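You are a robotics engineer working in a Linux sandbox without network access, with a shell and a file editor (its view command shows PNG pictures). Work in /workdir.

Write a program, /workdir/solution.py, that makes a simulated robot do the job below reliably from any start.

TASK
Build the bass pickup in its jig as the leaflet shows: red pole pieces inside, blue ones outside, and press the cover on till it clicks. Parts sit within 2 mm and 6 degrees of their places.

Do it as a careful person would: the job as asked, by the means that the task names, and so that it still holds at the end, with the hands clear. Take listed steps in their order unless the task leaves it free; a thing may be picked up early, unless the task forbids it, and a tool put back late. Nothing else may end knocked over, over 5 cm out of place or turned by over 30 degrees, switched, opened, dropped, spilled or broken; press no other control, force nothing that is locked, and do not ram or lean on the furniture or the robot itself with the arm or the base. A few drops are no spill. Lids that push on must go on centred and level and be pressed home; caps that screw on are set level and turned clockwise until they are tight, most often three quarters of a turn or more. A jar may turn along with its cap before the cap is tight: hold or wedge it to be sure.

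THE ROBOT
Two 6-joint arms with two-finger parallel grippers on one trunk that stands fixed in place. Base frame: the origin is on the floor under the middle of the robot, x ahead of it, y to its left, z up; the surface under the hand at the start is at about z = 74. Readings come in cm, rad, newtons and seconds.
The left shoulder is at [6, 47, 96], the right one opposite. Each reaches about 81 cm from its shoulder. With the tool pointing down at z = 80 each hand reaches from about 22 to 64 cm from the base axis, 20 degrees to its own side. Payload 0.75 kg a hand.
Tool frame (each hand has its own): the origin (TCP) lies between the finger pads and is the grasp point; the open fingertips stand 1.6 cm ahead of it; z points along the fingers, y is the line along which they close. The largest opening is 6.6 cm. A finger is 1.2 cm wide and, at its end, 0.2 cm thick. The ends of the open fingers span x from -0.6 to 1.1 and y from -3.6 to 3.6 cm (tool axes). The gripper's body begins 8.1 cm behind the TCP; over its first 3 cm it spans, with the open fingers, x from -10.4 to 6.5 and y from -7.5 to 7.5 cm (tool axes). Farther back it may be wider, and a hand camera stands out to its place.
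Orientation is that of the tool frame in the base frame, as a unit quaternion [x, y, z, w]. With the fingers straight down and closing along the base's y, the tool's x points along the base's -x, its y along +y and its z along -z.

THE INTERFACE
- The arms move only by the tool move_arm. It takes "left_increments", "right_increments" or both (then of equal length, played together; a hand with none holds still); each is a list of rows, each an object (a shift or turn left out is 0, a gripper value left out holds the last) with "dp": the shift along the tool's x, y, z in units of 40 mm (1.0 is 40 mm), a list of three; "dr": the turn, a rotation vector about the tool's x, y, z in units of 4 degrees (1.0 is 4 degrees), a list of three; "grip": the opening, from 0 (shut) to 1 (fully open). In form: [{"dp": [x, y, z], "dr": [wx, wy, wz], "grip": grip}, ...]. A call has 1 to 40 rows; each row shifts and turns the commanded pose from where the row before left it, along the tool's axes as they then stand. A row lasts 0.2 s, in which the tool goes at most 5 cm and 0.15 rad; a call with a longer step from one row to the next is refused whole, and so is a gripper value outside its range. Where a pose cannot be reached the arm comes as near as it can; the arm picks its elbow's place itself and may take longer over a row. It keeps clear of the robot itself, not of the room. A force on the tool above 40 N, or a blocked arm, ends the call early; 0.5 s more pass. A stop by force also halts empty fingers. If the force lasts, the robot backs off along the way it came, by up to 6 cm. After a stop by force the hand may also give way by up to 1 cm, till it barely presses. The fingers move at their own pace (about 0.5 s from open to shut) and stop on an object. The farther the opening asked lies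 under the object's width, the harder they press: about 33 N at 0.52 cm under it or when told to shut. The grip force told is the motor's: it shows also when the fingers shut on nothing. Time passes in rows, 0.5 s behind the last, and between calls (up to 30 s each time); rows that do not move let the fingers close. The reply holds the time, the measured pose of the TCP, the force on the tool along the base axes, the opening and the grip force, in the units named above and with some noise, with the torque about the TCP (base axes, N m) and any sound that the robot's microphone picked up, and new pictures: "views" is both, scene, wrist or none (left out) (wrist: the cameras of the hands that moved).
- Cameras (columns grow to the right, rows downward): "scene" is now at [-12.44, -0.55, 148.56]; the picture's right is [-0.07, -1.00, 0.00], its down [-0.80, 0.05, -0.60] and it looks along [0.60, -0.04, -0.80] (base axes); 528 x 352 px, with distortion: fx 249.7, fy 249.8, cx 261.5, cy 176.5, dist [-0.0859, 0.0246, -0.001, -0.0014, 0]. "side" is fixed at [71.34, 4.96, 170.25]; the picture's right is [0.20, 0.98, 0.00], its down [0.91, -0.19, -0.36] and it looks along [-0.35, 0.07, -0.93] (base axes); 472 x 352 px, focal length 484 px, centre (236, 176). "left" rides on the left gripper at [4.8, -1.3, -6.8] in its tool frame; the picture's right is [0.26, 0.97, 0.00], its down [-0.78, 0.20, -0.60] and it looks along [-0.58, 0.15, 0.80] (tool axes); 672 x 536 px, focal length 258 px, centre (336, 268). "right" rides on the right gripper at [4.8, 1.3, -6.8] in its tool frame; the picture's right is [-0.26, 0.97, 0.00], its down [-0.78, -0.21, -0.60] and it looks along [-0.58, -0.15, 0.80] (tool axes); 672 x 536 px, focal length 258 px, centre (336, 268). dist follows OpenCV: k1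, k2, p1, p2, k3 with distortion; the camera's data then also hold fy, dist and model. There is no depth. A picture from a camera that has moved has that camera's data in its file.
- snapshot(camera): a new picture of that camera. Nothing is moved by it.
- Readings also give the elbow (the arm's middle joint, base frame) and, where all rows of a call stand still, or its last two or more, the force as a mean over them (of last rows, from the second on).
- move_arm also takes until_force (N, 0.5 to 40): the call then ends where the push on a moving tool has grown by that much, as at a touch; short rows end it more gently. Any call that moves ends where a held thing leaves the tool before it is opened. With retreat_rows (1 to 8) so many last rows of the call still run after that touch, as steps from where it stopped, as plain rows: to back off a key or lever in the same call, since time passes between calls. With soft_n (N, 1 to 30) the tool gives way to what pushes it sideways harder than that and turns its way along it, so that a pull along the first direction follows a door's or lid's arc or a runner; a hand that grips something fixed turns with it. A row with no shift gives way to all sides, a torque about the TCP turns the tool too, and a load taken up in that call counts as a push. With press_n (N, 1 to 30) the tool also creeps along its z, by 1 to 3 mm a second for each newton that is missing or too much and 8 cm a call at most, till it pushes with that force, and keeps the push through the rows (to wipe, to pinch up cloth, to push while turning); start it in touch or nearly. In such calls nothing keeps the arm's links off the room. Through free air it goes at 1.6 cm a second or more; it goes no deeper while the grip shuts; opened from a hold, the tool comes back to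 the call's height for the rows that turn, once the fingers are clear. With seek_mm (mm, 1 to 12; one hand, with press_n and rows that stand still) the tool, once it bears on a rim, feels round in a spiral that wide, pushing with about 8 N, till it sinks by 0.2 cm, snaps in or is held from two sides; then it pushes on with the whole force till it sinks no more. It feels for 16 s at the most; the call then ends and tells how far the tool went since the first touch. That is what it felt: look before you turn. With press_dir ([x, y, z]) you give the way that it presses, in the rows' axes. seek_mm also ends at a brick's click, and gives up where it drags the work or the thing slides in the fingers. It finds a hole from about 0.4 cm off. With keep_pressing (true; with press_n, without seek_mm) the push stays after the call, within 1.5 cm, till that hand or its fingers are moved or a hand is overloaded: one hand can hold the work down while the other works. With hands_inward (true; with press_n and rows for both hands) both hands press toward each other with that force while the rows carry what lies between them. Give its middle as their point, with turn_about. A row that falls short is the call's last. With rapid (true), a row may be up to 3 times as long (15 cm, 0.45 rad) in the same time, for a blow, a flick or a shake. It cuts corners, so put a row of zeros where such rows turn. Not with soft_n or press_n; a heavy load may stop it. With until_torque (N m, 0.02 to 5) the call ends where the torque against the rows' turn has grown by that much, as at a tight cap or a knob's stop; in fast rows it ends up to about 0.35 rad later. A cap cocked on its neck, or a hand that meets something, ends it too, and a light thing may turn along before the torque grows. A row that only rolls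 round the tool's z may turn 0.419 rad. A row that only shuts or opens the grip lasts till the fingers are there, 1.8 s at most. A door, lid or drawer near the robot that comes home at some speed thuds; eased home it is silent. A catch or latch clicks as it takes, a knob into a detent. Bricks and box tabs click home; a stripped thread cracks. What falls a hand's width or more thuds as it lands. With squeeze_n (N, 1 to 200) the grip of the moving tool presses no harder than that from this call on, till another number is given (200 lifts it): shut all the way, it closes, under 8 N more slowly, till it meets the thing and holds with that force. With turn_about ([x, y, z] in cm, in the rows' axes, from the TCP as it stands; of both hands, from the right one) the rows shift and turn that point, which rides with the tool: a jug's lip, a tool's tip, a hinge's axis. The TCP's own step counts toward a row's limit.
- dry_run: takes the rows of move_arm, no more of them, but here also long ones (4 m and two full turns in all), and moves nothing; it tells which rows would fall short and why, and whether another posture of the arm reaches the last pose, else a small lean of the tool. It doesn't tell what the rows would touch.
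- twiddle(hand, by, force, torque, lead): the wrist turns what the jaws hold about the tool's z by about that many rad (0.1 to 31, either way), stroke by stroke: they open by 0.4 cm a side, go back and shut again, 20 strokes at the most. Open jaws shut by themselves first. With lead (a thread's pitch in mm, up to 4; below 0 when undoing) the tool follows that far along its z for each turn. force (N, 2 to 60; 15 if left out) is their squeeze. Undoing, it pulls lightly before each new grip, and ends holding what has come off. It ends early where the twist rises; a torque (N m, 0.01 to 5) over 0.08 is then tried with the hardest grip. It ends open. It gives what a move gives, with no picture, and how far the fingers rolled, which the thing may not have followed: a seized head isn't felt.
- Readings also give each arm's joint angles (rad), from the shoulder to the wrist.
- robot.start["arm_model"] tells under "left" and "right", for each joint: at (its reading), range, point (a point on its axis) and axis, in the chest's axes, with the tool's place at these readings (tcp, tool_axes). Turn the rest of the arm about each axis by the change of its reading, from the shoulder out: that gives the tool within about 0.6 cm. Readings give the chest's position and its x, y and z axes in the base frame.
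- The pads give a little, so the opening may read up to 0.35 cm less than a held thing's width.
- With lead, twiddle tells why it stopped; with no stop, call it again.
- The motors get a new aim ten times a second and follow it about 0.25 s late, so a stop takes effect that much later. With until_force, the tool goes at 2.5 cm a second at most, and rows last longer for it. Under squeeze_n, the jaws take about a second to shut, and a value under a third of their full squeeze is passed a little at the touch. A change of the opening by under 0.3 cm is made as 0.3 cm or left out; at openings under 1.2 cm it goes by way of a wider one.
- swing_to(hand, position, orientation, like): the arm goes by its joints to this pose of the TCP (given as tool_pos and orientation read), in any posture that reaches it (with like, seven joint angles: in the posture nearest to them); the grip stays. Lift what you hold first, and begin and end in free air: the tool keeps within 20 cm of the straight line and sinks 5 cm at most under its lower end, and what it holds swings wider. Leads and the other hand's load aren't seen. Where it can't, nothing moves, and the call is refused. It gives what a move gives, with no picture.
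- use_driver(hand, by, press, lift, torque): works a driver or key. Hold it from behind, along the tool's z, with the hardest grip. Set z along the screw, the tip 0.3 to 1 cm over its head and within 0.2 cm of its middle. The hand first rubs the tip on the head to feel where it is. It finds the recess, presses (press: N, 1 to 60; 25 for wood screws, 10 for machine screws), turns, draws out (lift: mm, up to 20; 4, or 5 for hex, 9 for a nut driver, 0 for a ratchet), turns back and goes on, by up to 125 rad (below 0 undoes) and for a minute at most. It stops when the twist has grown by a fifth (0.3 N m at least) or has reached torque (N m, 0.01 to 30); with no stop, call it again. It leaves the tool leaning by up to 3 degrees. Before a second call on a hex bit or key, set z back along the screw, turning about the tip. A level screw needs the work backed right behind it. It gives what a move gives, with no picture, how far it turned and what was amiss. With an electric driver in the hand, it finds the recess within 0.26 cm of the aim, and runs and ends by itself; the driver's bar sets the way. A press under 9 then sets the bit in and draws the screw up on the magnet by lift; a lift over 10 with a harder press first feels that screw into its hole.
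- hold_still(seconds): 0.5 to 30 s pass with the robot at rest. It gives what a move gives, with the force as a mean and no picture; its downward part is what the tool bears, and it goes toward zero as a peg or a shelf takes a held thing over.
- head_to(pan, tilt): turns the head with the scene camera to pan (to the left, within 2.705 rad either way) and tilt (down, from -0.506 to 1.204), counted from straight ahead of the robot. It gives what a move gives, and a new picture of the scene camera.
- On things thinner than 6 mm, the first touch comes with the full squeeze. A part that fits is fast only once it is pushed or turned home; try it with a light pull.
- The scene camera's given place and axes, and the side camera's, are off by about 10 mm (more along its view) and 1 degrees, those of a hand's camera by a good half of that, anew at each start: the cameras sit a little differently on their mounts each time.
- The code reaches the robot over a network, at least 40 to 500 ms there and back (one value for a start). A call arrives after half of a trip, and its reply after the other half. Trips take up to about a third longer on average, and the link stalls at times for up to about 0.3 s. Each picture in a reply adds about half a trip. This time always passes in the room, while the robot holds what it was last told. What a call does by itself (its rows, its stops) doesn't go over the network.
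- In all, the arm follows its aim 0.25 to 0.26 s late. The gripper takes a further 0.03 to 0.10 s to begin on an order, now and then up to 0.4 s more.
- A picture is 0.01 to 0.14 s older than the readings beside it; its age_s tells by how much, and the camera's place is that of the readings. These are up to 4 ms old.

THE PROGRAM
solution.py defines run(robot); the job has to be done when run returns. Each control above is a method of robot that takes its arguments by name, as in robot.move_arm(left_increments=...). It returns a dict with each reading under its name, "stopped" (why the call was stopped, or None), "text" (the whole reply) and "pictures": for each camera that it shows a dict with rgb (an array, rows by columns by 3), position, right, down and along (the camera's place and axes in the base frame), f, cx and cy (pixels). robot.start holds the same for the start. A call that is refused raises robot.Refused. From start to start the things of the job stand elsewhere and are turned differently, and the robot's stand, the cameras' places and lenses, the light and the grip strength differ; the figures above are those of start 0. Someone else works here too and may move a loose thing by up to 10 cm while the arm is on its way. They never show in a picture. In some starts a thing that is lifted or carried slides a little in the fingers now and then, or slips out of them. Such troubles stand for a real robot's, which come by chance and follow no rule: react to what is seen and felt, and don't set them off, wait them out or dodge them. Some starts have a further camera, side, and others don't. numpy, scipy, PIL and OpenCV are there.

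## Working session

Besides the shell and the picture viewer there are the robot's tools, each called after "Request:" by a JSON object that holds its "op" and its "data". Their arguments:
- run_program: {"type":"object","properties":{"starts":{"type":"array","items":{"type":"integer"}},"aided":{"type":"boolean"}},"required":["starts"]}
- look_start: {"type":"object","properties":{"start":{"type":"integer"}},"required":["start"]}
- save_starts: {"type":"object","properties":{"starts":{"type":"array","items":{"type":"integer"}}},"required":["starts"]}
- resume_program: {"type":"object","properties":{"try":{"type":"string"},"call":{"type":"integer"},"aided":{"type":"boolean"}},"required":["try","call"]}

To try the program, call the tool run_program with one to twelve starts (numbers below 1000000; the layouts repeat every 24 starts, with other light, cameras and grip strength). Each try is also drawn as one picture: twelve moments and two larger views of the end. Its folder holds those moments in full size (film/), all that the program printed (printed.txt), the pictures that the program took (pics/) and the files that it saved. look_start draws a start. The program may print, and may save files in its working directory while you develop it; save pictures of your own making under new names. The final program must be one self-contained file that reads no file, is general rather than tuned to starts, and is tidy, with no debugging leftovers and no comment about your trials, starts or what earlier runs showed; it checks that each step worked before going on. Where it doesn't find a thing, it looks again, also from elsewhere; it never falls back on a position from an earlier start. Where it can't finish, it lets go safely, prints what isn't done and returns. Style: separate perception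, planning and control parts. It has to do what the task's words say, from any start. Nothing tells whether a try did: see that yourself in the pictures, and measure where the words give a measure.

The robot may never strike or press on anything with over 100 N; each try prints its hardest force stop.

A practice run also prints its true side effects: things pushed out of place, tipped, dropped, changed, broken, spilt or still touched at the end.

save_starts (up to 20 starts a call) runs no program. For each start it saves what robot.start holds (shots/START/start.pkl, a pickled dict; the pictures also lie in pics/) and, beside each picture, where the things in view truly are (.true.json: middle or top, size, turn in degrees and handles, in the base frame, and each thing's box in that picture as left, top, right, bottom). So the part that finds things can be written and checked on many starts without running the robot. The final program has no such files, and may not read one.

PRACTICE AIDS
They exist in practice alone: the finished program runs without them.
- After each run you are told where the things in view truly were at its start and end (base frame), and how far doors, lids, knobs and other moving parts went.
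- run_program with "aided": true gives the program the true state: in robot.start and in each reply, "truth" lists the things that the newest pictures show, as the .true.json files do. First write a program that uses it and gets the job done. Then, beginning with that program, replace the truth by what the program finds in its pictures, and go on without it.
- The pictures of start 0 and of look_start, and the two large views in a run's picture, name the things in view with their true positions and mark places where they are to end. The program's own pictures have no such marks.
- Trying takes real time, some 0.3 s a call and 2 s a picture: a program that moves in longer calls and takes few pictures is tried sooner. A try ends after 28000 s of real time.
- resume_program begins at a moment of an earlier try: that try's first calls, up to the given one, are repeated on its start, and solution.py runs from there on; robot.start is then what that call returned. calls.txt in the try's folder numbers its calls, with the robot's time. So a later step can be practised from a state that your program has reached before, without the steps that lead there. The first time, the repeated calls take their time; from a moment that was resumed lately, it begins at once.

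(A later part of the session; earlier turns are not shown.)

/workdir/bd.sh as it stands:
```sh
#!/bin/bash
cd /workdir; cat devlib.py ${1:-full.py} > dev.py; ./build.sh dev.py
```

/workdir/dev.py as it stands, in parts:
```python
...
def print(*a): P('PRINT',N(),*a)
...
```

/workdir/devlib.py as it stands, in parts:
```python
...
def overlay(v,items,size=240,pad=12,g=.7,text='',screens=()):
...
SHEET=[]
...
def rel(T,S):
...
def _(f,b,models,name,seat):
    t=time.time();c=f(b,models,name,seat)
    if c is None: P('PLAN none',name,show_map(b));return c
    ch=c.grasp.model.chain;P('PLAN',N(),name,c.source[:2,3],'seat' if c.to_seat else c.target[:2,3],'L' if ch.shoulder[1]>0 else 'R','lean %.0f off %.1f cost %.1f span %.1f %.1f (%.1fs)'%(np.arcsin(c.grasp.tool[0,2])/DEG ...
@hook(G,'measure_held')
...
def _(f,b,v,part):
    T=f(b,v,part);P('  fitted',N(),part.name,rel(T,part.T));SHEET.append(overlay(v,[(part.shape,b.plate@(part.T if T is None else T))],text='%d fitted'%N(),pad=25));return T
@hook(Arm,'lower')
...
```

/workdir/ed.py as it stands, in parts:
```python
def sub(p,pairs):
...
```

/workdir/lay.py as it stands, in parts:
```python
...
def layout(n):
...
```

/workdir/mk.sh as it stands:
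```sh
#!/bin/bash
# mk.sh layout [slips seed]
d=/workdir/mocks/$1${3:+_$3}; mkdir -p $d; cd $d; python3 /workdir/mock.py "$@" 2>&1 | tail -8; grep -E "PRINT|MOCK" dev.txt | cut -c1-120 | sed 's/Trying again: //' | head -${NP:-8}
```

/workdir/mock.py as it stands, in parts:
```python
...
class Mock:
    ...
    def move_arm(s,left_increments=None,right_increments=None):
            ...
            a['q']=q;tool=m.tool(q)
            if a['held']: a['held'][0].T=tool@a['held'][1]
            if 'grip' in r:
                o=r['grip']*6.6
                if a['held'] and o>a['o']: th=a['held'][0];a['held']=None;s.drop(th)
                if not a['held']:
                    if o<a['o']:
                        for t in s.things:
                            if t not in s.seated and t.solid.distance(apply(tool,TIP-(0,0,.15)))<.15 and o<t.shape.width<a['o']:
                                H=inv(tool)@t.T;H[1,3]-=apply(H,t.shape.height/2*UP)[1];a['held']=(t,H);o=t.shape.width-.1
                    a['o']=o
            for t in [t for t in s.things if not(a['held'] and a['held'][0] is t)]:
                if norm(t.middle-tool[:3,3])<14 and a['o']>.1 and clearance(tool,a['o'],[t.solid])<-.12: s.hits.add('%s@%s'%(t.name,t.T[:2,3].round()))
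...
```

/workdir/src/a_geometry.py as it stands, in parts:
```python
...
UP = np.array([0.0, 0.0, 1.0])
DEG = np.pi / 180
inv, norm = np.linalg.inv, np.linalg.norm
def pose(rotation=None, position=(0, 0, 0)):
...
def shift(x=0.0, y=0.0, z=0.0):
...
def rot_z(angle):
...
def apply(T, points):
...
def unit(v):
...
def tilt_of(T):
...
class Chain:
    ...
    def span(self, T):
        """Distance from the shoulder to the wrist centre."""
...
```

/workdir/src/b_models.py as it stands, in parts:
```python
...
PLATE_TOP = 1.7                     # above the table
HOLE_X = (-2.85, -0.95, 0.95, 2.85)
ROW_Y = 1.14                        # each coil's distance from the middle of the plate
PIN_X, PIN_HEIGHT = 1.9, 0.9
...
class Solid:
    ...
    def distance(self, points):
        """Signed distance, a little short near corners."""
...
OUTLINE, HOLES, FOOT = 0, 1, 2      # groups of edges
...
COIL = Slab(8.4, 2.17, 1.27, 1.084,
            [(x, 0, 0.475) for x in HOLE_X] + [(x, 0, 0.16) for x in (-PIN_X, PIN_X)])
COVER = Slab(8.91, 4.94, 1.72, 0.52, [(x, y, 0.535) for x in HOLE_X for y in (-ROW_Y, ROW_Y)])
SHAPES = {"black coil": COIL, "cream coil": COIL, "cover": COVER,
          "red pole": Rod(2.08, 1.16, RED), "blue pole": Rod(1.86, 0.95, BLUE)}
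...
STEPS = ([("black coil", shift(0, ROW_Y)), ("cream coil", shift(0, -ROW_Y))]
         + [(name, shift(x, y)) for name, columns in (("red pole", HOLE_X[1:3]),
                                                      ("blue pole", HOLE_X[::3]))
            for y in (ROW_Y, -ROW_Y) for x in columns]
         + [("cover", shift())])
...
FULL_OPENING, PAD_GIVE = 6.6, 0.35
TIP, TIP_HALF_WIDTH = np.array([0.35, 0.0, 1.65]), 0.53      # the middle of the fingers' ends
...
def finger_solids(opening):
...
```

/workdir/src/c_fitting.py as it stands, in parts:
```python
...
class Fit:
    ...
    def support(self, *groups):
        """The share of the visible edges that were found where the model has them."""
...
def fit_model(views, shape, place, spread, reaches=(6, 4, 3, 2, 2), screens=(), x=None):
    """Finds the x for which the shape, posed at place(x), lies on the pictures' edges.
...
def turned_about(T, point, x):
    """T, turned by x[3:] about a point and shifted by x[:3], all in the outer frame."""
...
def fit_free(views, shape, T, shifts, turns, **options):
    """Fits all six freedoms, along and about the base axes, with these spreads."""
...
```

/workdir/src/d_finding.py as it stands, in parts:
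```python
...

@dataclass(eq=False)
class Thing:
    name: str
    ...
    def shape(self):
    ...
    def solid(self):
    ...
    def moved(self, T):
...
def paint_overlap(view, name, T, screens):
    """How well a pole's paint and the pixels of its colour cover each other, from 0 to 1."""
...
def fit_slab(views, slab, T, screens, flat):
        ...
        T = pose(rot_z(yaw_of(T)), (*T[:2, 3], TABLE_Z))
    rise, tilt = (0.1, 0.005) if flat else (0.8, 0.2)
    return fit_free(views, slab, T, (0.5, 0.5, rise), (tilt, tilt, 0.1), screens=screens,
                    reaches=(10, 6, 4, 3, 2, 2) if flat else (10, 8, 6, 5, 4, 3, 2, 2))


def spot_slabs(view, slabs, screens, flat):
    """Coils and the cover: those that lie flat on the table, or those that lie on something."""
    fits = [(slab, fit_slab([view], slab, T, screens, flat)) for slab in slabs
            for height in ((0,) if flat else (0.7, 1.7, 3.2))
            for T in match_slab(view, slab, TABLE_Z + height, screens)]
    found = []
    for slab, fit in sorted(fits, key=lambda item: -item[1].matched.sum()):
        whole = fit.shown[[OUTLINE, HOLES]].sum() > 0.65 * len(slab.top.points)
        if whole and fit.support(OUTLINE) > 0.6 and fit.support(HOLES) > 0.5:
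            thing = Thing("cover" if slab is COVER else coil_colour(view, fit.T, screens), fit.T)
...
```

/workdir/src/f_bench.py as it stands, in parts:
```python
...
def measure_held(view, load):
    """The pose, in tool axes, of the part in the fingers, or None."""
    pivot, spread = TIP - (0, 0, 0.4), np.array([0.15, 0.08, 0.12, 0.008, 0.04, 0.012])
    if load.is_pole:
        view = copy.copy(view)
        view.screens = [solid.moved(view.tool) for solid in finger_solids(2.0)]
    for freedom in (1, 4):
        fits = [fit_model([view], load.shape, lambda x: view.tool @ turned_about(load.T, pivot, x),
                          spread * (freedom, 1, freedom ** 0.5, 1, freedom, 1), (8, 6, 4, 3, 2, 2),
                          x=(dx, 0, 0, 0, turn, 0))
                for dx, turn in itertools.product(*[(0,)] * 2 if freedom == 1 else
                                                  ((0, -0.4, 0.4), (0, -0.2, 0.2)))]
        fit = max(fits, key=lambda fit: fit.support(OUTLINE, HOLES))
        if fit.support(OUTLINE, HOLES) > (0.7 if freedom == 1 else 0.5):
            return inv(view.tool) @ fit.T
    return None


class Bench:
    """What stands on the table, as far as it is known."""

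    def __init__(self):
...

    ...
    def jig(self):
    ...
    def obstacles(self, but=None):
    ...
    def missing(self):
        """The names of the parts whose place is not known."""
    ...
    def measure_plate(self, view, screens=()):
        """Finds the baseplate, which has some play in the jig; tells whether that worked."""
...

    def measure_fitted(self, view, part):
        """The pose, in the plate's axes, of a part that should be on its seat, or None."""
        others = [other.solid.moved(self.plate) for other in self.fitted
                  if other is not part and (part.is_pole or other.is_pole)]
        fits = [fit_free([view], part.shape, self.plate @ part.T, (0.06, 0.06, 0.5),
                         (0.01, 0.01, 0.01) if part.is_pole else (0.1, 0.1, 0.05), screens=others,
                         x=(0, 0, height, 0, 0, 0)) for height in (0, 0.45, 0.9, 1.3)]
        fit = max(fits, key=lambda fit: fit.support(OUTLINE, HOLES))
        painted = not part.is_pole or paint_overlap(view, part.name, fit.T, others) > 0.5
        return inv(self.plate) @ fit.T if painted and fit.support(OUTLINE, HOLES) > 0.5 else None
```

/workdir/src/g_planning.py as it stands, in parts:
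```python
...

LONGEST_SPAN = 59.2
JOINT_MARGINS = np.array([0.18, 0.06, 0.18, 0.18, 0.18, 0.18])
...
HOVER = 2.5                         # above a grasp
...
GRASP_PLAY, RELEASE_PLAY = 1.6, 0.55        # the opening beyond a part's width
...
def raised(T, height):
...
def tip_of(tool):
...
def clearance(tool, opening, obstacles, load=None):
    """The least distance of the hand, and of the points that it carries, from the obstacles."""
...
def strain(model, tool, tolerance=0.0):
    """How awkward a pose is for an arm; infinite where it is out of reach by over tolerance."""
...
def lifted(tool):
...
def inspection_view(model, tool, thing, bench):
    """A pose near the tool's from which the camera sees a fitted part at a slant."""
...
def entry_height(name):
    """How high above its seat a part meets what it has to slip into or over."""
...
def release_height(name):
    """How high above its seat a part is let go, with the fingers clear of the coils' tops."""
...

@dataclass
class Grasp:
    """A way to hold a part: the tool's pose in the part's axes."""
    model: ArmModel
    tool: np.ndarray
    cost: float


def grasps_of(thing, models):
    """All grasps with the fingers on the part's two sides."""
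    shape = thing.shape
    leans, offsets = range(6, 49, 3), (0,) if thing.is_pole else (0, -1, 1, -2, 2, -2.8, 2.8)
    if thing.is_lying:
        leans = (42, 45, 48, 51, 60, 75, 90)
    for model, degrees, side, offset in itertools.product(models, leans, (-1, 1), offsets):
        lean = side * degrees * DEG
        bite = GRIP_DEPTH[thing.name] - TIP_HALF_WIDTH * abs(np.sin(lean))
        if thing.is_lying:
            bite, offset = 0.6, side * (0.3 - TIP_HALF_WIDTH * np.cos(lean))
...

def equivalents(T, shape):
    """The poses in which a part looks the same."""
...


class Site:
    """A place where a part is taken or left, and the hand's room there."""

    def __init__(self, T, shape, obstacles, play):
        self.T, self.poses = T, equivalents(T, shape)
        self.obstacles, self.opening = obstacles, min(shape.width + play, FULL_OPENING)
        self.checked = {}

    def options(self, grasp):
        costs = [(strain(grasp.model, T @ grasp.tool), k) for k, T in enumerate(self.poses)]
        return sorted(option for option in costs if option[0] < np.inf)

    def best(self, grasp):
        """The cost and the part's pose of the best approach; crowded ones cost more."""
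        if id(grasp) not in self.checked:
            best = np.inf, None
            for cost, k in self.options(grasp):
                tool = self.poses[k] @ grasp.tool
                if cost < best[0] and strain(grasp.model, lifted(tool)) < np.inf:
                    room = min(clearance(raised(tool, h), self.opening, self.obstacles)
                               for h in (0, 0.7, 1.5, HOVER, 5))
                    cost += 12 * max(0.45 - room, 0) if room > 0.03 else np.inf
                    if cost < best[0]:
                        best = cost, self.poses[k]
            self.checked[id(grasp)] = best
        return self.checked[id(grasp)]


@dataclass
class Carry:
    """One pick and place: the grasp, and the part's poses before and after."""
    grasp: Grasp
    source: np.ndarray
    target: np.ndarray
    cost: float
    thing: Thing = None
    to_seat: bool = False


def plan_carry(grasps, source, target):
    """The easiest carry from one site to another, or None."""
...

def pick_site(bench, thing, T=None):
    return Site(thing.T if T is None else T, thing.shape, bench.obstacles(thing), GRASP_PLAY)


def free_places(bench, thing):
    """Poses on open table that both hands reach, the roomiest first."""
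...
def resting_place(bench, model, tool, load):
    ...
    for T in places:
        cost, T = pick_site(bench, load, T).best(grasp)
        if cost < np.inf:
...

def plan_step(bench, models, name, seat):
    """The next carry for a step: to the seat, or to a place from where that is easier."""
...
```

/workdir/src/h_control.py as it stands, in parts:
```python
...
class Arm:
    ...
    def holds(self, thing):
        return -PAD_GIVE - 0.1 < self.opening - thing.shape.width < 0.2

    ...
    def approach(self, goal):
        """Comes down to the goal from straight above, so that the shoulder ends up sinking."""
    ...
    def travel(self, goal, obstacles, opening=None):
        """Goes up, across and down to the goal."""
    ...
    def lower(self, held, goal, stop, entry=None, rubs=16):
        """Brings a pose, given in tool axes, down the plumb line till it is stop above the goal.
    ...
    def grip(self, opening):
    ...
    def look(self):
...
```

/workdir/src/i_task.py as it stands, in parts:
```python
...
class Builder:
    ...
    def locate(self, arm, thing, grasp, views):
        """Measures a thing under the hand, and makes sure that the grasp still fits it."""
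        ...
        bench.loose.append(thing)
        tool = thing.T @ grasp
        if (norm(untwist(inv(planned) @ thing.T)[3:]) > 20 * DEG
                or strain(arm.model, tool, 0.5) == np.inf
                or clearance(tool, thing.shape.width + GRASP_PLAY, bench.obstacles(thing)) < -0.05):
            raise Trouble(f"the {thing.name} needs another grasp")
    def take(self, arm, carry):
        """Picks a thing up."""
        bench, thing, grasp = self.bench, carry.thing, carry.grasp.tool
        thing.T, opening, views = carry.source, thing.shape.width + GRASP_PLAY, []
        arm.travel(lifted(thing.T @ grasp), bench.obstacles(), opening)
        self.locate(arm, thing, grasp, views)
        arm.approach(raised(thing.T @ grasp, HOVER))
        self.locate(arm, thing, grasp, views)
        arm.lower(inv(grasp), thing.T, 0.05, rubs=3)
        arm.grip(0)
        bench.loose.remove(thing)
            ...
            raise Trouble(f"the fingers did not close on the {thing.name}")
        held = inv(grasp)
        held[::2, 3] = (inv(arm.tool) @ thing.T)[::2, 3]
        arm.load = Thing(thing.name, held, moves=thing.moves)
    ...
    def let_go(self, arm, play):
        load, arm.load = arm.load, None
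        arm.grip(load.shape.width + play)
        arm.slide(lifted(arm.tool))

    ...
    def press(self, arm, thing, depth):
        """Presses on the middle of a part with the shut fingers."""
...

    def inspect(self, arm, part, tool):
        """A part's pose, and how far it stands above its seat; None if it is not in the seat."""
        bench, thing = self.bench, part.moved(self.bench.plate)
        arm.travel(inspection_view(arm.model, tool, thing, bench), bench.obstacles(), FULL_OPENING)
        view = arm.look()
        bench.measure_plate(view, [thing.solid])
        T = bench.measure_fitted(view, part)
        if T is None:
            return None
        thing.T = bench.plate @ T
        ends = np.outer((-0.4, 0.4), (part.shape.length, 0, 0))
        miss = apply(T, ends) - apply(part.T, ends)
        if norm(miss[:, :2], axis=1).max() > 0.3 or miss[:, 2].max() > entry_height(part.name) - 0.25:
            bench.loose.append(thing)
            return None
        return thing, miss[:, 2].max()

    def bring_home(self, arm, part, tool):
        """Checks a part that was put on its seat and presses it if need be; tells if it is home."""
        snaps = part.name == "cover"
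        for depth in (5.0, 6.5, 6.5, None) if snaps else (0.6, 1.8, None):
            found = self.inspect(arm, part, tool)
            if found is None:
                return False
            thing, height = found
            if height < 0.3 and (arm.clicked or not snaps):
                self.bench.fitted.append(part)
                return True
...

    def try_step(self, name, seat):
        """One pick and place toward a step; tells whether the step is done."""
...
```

View /workdir/pics/a.png

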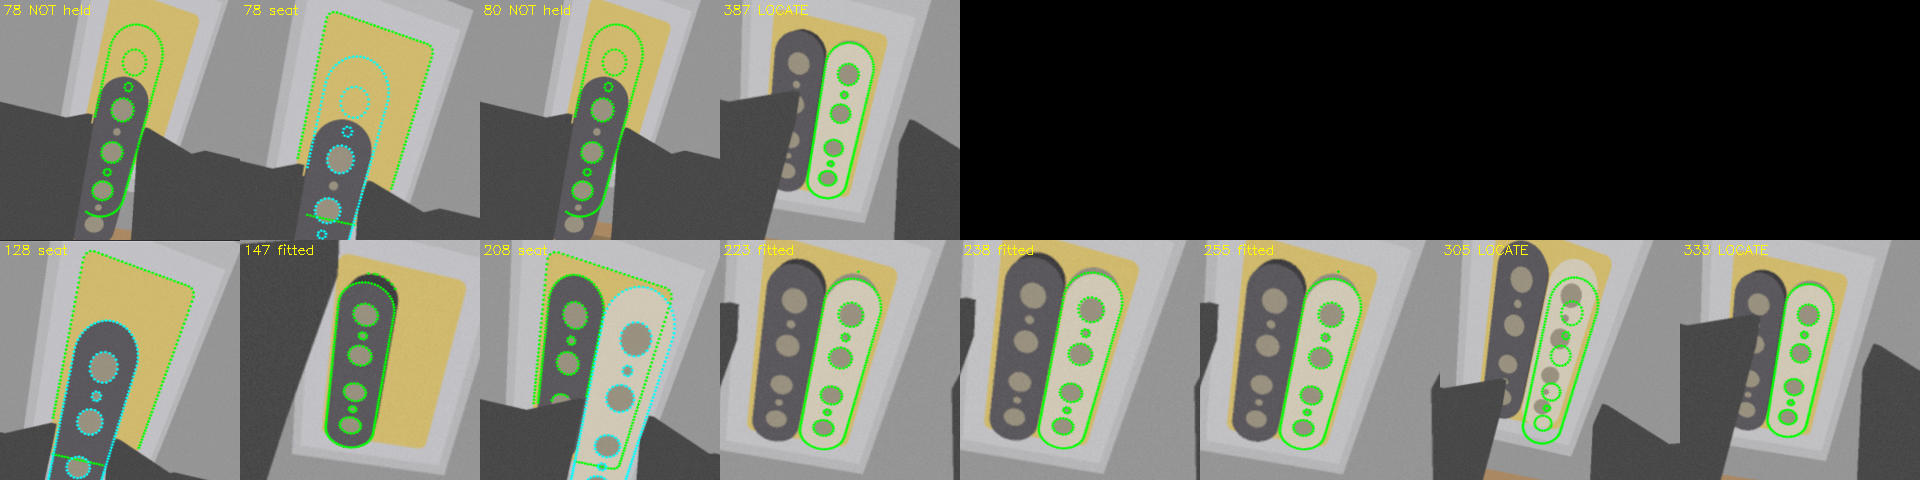

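```bash
cd /workdir; python3 - <<'E'
from ed import sub
sub('d_finding.py',[
(("    rise, tilt = (0.1, 0.005)","def spot_slabs"),'''    rise, tilt = (0.1, 0.005) if flat else (0.8, 0.2)

    def fit_from(T):
        return fit_free(views, slab, T, (0.5, 0.5, rise), (tilt, tilt, 0.1), screens=screens,
                        reaches=(10, 6, 4, 3, 2, 2) if flat else (10, 8, 6, 5, 4, 3, 2, 2))

    fit = fit_from(T)
    if fit.support(HOLES) > 0.3:        # it may have caught on one hole too far along
        others = [fit_from(fit.T @ shift(way * HOLE_PITCH)) for way in (-1, 1)]
        fit = max([fit] + others, key=lambda fit: fit.matched.sum() - 0.4 * fit.shown.sum())
    return fit


'''),
])
sub('b_models.py',[("HOLE_X = (-2.85, -0.95, 0.95, 2.85)\n","HOLE_PITCH = 1.9\nHOLE_X = tuple(HOLE_PITCH * k for k in (-1.5, -0.5, 0.5, 1.5))\n")])
sub('f_bench.py',[
(("    pivot, spread = TIP","class Bench"),'''    pivot, spread = TIP - (0, 0, 0.4), np.array([0.15, 0.08, 0.12, 0.008, 0.04, 0.012])
    if load.is_pole:
        view = copy.copy(view)
        view.screens = [solid.moved(view.tool) for solid in finger_solids(2.0)]

    def fit_from(x, freedom):
        return fit_model([view], load.shape, lambda x: view.tool @ turned_about(load.T, pivot, x),
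                         spread * (freedom, 1, freedom ** 0.5, 1, freedom, 1), (8, 6, 4, 3, 2, 2), x=x)

    fits = [fit_from(np.zeros(6), 1)]
    if fits[0].support(OUTLINE, HOLES) < 0.75:
        ways = [load.T[:3, 0] * d for d in (0.5, 1, 2) if not load.is_pole] + [(0.4, 0, 0), (0, 0, 0.5)]
        fits += [fit_from((*np.multiply(way, sense), 0, turn, 0), 4) for way in ways
                 for sense in (-1, 1) for turn in (0, -0.25, 0.25)]
    fit = max(fits, key=lambda fit: fit.support(OUTLINE, HOLES) + 0.03 * (fit is fits[0]))
    return inv(view.tool) @ fit.T if fit.support(OUTLINE, HOLES) > 0.5 else None


'''),
(("    def measure_fitted",None),'''    def measure_fitted(self, view, part):
        """The pose of a part that is on its seat or straight above it, or None."""
        thing = part.moved(self.plate)
        others = [other.solid.moved(self.plate) for other in self.fitted
                  if part.is_pole or other.is_pole]
        across = unit(np.cross(UP, view.eye - thing.middle))

        def place(x):
            return turned_about(thing.T, thing.middle, np.r_[x[0] * UP + x[1] * across, x[2:]])

        turn = 0.004 if part.is_pole else 0.02
        fit = max((fit_model([view], part.shape, place, (0.5, 0.06, turn, turn, turn), (5, 4, 3, 2, 2),
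                             others, (height, 0, 0, 0, 0)) for height in (0, 0.4, 0.8)),
                  key=lambda fit: fit.support(OUTLINE, HOLES))
        painted = not part.is_pole or paint_overlap(view, part.name, fit.T, others) > 0.5
        return fit.T if painted and fit.support(OUTLINE, HOLES) > 0.5 else None
'''),
])
sub('g_planning.py',[
('''    tool: np.ndarray
    cost: float


def grasps_of''','''    tool: np.ndarray
    cost: float
    skew: float = 0.0               # the shutting fingers turn the part by this much

    @property
    def taking(self):
        """The tool's pose in the part's axes before the fingers shut."""
        return pose(rot_z(self.skew)) @ self.tool

    def opening(self, shape):
        return FULL_OPENING if self.skew else min(shape.width + GRASP_PLAY, FULL_OPENING)


def grasps_of'''),
('''def equivalents(T, shape):''','''def skewed(grasps, thing):
    """Grasps askew to a part's sides, for parts that lie too far away to be taken squarely."""
    skews = {COIL: (12, 20, 28), COVER: (8, 14)}.get(thing.shape, ())
    return [Grasp(grasp.model, grasp.tool, grasp.cost + (skew / 12) ** 2, side * skew * DEG)
            for grasp in grasps for skew in skews for side in (-1, 1)
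            if 0.45 < abs(grasp.tool[0, 2]) < 0.7 and abs(tip_of(grasp.tool)[0]) < 2.5]


def equivalents(T, shape):'''),
(("class Site:","@dataclass\nclass Carry"),'''class Site:
    """A place where a part is taken, left or fitted, and the hand's room there."""

    def __init__(self, T, shape, obstacles, use):
        self.shape, self.poses, self.obstacles, self.use = shape, equivalents(T, shape), obstacles, use
        self.reached, self.checked = {}, {}

    def tool(self, T, grasp):
        return T @ (grasp.taking if self.use == "take" else grasp.tool)

    def options(self, grasp):
        """The strain and the number of each pose of the part in which the grasp is in reach."""
        if grasp not in self.reached:
            costs = [strain(grasp.model, self.tool(T, grasp)) for T in self.poses]
            self.reached[grasp] = sorted((cost, k) for k, cost in enumerate(costs) if cost < np.inf)
        return self.reached[grasp]

    def room(self, T, grasp):
        """How near the hand, and a part that it turns, come to anything on the way down."""
        opening = self.shape.width + RELEASE_PLAY if self.use == "fit" else grasp.opening(self.shape)
        tool, swept = self.tool(T, grasp), None
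        if grasp.skew and self.use == "take":
            swept = apply(inv(grasp.tool), self.shape.rim[0][::4] + 0.6 * UP)
        return min(clearance(raised(tool, h), opening, self.obstacles, swept)
                   for h in (0, 0.7, 1.5, HOVER, 5))

    def best(self, grasp):
        """The cost and the part's pose of the best approach; crowded ones cost more."""
        if grasp not in self.checked:
            best = np.inf, None
            for cost, k in self.options(grasp):
                T = self.poses[k]
                if cost < best[0] and strain(grasp.model, lifted(self.tool(T, grasp))) < np.inf:
                    room = self.room(T, grasp)
                    cost += 12 * max(0.45 - room, 0) if room > 0.03 else np.inf
                    if cost < best[0]:
                        best = cost, T
            self.checked[grasp] = best
        return self.checked[grasp]


'''),
("@dataclass\nclass Grasp:","@dataclass(eq=False)\nclass Grasp:"),
('''def pick_site(bench, thing, T=None):
    return Site(thing.T if T is None else T, thing.shape, bench.obstacles(thing), GRASP_PLAY)
''','''def site_for(bench, thing, T, use):
    return Site(T, thing.shape, bench.obstacles(thing), use)
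'''),
("pick_site(bench, load, T).best(grasp)",'site_for(bench, load, T, "leave").best(grasp)'),
(("def plan_step(",None),'''def plan_relay(bench, thing, grasps, final, target):
    """The cost and the first leg of the easiest way to the seat by way of the open table."""
    source, relays = site_for(bench, thing, thing.T, "take"), []
    grasps = [grasp for grasp in grasps if source.options(grasp)]
    for T in free_places(bench, thing) if grasps else ():
        place = site_for(bench, thing, T, "leave")
        first = plan_carry(grasps, source, place)
        second = first and plan_carry(final, place, target)
        if second:
            first.thing = thing
            relays.append((second.cost + 0.5 * first.cost, first))
        if len(relays) >= (1 if thing.is_pole else 5):
            break
    return min(relays, key=lambda relay: relay[0], default=(np.inf, None))


def plan_step(bench, models, name, seat):
    """The next carry for a step: to the seat, or to a place from where that is easier."""
    things = [thing for thing in bench.loose if thing.name == name]
    target = Site(raised(bench.plate @ seat, release_height(name)), SHAPES[name],
                  bench.obstacles(things[0] if len(things) == 1 else None), "fit")
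    final = [grasp for grasp in grasps_of(Thing(name, seat), models) if grasp.tool[0, 2] < 0]
    direct = []
    for thing in things:
        carry = tilt_of(thing.T) < 25 * DEG and plan_carry(
            final, site_for(bench, thing, thing.T, "take"), target)
        if carry:
            carry.thing, carry.to_seat = thing, True
            direct.append(carry)
    best = min(direct, key=lambda carry: carry.cost, default=None)
    if best and (best.cost < 8 or best.thing.moves):
        return best
    for thing in sorted(things, key=lambda thing: thing.moves):
        grasps = list(grasps_of(thing, models))
        cost, carry = plan_relay(bench, thing, grasps, final, target)
        if carry is None and best is None:
            cost, carry = plan_relay(bench, thing, skewed(grasps, thing), final, target)
        if carry and (best is None or cost < best.cost):
            return carry
    return best
'''),
])
sub('h_control.py',[("return -PAD_GIVE - 0.1 < self.opening - thing.shape.width < 0.2","return -PAD_GIVE - 0.1 < self.opening - thing.shape.width < 0.25 + 0.6 * (not thing.is_pole)")])
sub('i_task.py',[
('''        tool = thing.T @ grasp
''','''        tool = thing.T @ grasp.taking
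'''),
("clearance(tool, thing.shape.width + GRASP_PLAY, bench.obstacles(thing))","clearance(tool, grasp.opening(thing.shape), bench.obstacles(thing))"),
(('        bench, thing, grasp = self.bench, carry.thing, carry.grasp.tool',"        arm.grip(0)"),'''        bench, thing, grasp = self.bench, carry.thing, carry.grasp
        thing.T, opening, views = carry.source, grasp.opening(thing.shape), []
        arm.travel(lifted(thing.T @ grasp.taking), bench.obstacles(), opening)
        self.locate(arm, thing, grasp, views)
        arm.approach(raised(thing.T @ grasp.taking, HOVER))
        self.locate(arm, thing, grasp, views)
        arm.lower(inv(grasp.taking), thing.T, 0.05, rubs=3)
'''),
('''        held = inv(grasp)
''','''        held = inv(grasp.tool)
'''),
("        arm.grip(load.shape.width + play)\n","        arm.grip(arm.opening + play + 0.1)\n"),
(("    def inspect(","    def try_step"),'''    def inspect(self, arm, part, tool):
        """A part that was put on its seat as it is seen there, or None."""
        bench, thing = self.bench, part.moved(self.bench.plate)
        arm.travel(inspection_view(arm.model, tool, thing, bench), bench.obstacles(), FULL_OPENING)
        view = arm.look()
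        bench.measure_plate(view, [thing.solid])
        T = bench.measure_fitted(view, part)
        return None if T is None else Thing(part.name, T)

    def bring_home(self, arm, part, tool):
        """Checks a part that was put on its seat, and presses it if need be; tells if it is home."""
        bench, snaps = self.bench, part.name == "cover"
        for presses, depth in enumerate((5.0, 6.0, 6.5, None) if snaps else (0.6, 1.8, None)):
            thing = self.inspect(arm, part, tool)
            if thing is None:
                return False
            ends = np.outer((-0.3, 0.3), (part.shape.length, 0, 0))
            height = apply(thing.T, ends)[:, 2].max() - bench.plate[2, 3]
            if arm.clicked if snaps else height < 0.27 + 0.07 * presses:
                bench.fitted.append(part)
                return True
            if depth is None or height > entry_height(part.name) - 0.25:
                bench.loose.append(thing)
                return False
            self.press(arm, thing, depth)

'''),
])
sub('/workdir/devlib.py',[("rel(T,part.T));SHEET.append(overlay(v,[(part.shape,b.plate@(part.T if T is None else T))]","rel(T,b.plate@part.T));SHEET.append(overlay(v,[(part.shape,b.plate@part.T if T is None else T)]"),
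("'lean %.0f off %.1f cost","'skew %.0f'%(c.grasp.skew/DEG)*(c.grasp.skew!=0),'lean %.0f off %.1f cost"),("ch.span(c.source@c.grasp.tool)","ch.span(c.source@c.grasp.taking)")])
sub('/workdir/mock.py',[("t.solid.distance(apply(tool,TIP-(0,0,.15)))<.15 and","t.solid.distance(apply(tool,[TIP+(x,0,-z) for x in(-.5,0,.5) for z in(0,.4)])).min()<.05+.6*(not t.is_pole)*(abs(tool[:3,1]@t.T[:3,0])>.1) and"),
("H=inv(tool)@t.T;","H=inv(tool)@t.T\n                                if not t.is_pole: H=H@pose(rot_z(-np.arctan(H[1,0]/H[1,1])))\n                                "),
])
E
./bd.sh; cat > mall.sh <<'E'
#!/bin/bash
# mall.sh "slips seed" layouts...
cd /workdir; A=$1; shift
printf '%s\n' "$@" | NP=${NP:-4} xargs -P2 -I{} sh -c "timeout ${TO:-120} ./mk.sh {} $A > mocks/out_{}.txt"; for i in "$@"; do grep -v "is built\|^added" mocks/out_$i.txt | cut -c1-200; [ -s mocks/out_$i.txt ] || echo $i TIMEOUT; done
E
chmod +x mall.sh; ./mall.sh "" 1 7 10 15 18 2 3 8 20 19
```

```text
1 seated 11 click True t 818 cpu 29 hits []
7 seated 1 click False t 236 cpu 25 hits []
PRINT 94 no cream coil is in reach.
PRINT 96 no cream coil is in reach.
PRINT 98 no cream coil is in reach.
PRINT 100 no cream coil is in reach.
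10 seated 11 click True t 931 cpu 68 hits []
15 seated 9 click False t 908 cpu 39 hits []
PRINT 510 no blue pole is in reach.
PRINT 514 no blue pole is in reach.
PRINT 523 no blue pole is in reach.
PRINT 529 no blue pole is in reach.
18 seated 11 click True t 813 cpu 30 hits []
2 seated 11 click True t 890 cpu 32 hits []
3 seated 11 click True t 823 cpu 25 hits []
8 seated 11 click True t 782 cpu 26 hits []
20 seated 0 click False t 410 cpu 94 hits []
PRINT 56 no black coil is in reach.
PRINT 61 no black coil is in reach.
PRINT 69 no black coil is in reach.
PRINT 73 no black coil is in reach.
19 seated 11 click True t 777 cpu 26 hits []
```

```bash
cd /workdir; sed -i 's/^LONGEST_SPAN = 59.2/LONGEST_SPAN = 60.0/; s/{COIL: (12, 20, 28), COVER/{COIL: (12, 20, 28, 36), COVER/' src/g_planning.py; cat > an.py <<'E'
from lay import *
for n in map(int,sys.argv[1:]):
    b,M=layout(n);o=[]
    for name,seat in STEPS:
        if name in b.missing() and not any(t.name==name for t in b.loose): b.loose.append(Thing(name,shift(30,30,74)))
        for k in range(3):
            t=time.time();c=plan_step(b,M,name,seat)
            if c is None: o.append('\n   NONE %s %s'%(name,[t.T[:2,3] for t in b.loose if t.name==name]));b.loose.remove([t for t in b.loose if t.name==name][0]);break
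            ch=c.grasp.model.chain;sp=ch.span(c.source@c.grasp.taking),ch.span(c.target@c.grasp.tool)
            if max(sp)>58.5 or c.cost>6 or c.grasp.skew or time.time()-t>4: o.append('\n   %s %s %s %s lean %.0f skew %.0f off %.1f cost %.1f span %.1f %.1f %.0fs'%(name,c.source[:2,3],c.to_seat,'LR'[M.index(c.grasp.model)],np.arcsin(c.grasp.tool[0,2])/DEG,c.grasp.skew/DEG,tip_of(c.grasp.tool)[0],c.cost,*sp,time.time()-t))
            if c.to_seat: b.loose.remove(c.thing);break
            c.thing.T=c.target;c.thing.moves+=1
        b.fitted.append(Thing(name,seat))
    print(n,b.jig[:2,3],''.join(o),flush=True)
E
(python3 an.py 7 20 0 1 2 3 4 5 6 8 9 10 > o1.txt & python3 an.py 15 11 12 13 14 16 17 18 19 21 22 23 > o2.txt; wait); cat o1.txt o2.txt
```

```text
7 [ 52.00  10.00] 
   cream coil [ 61.50  12.70] False L lean -36 skew 36 off 0.0 cost 11.7 span 57.7 48.9 1s
20 [ 57.00   0.00] 
   NONE black coil [array([38.00, -0.30])]
   cream coil [36.00 -6.00] True L lean -45 skew 0 off 2.0 cost 8.6 span 54.5 58.0 0s
   NONE cover [array([ 52.50, -26.20])]
0 [ 52.00  10.00] 
1 [ 52.00  10.00] 
2 [ 52.00  10.00] 
3 [ 52.00   0.00] 
   red pole [ 58.30   6.00] True L lean -27 skew 0 off 0.0 cost 3.8 span 57.9 58.7 1s
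4 [ 52.00   5.00] 
5 [ 52.00   0.00] 
6 [ 52.00  10.00] 
8 [ 52.00   5.00] 
   cream coil [ 52.60 -21.50] True R lean -45 skew 0 off 1.0 cost 7.3 span 38.0 57.3 0s
   cover [ 39.40   5.70] True L lean -12 skew 0 off 0.0 cost 3.1 span 57.9 59.1 0s
9 [ 52.00   0.00] 
   black coil [ 54.20 -23.40] True R lean -27 skew 0 off 2.0 cost 6.5 span 41.8 58.7 0s
10 [ 52.00   0.00] 
   cream coil [ 62.10 -20.50] False R lean -30 skew -12 off 1.0 cost 3.0 span 57.6 50.3 2s
15 [ 57.00   5.00] 
   black coil [ 66.80  18.80] False L lean -39 skew 20 off 1.0 cost 5.8 span 57.2 51.9 0s
   NONE blue pole [array([ 64.30,   3.20])]
11 [ 52.00  10.00] 
12 [ 52.00   0.00] 
13 [ 52.00   0.00] 
14 [ 52.00   0.00] 
16 [ 52.00   0.00] 
17 [ 52.00   0.00] 
   cover [ 45.40 -21.40] True R lean -27 skew 0 off 0.0 cost 3.5 span 57.2 59.0 0s
18 [ 52.00  10.00] 
   black coil [ 55.80 -12.30] False R lean -27 skew -12 off 0.0 cost 2.6 span 57.7 53.2 1s
19 [ 52.00   0.00] 
21 [ 52.00   0.00] 
22 [ 52.00   0.00] 
23 [ 52.00   0.00] 
```

```bash
cd /workdir && ls && wc -l src/*.py
```

```text
an.py
bd.sh
build.sh
cal3.pkl
dev.py
dev0.py
dev1.py
devlib.py
devload.py
ed.py
exp1.py
exp2.py
exp3.py
exp4.py
exp5.py
explib.py
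full.py
kin0.py
lay.py
mall.sh
mk.sh
mock.py
mocks
mont.py
o1.txt
o2.txt
pics
plot.py
pnp3.pkl
runs
shots
sight3.pkl
solution.py
src
start0
tab.py
vis0.py
  139 src/a_geometry.py
  259 src/b_models.py
  191 src/c_fitting.py
  260 src/d_finding.py
   86 src/e_calibration.py
  148 src/f_bench.py
  389 src/g_planning.py
  212 src/h_control.py
  288 src/i_task.py
 1972 total
```

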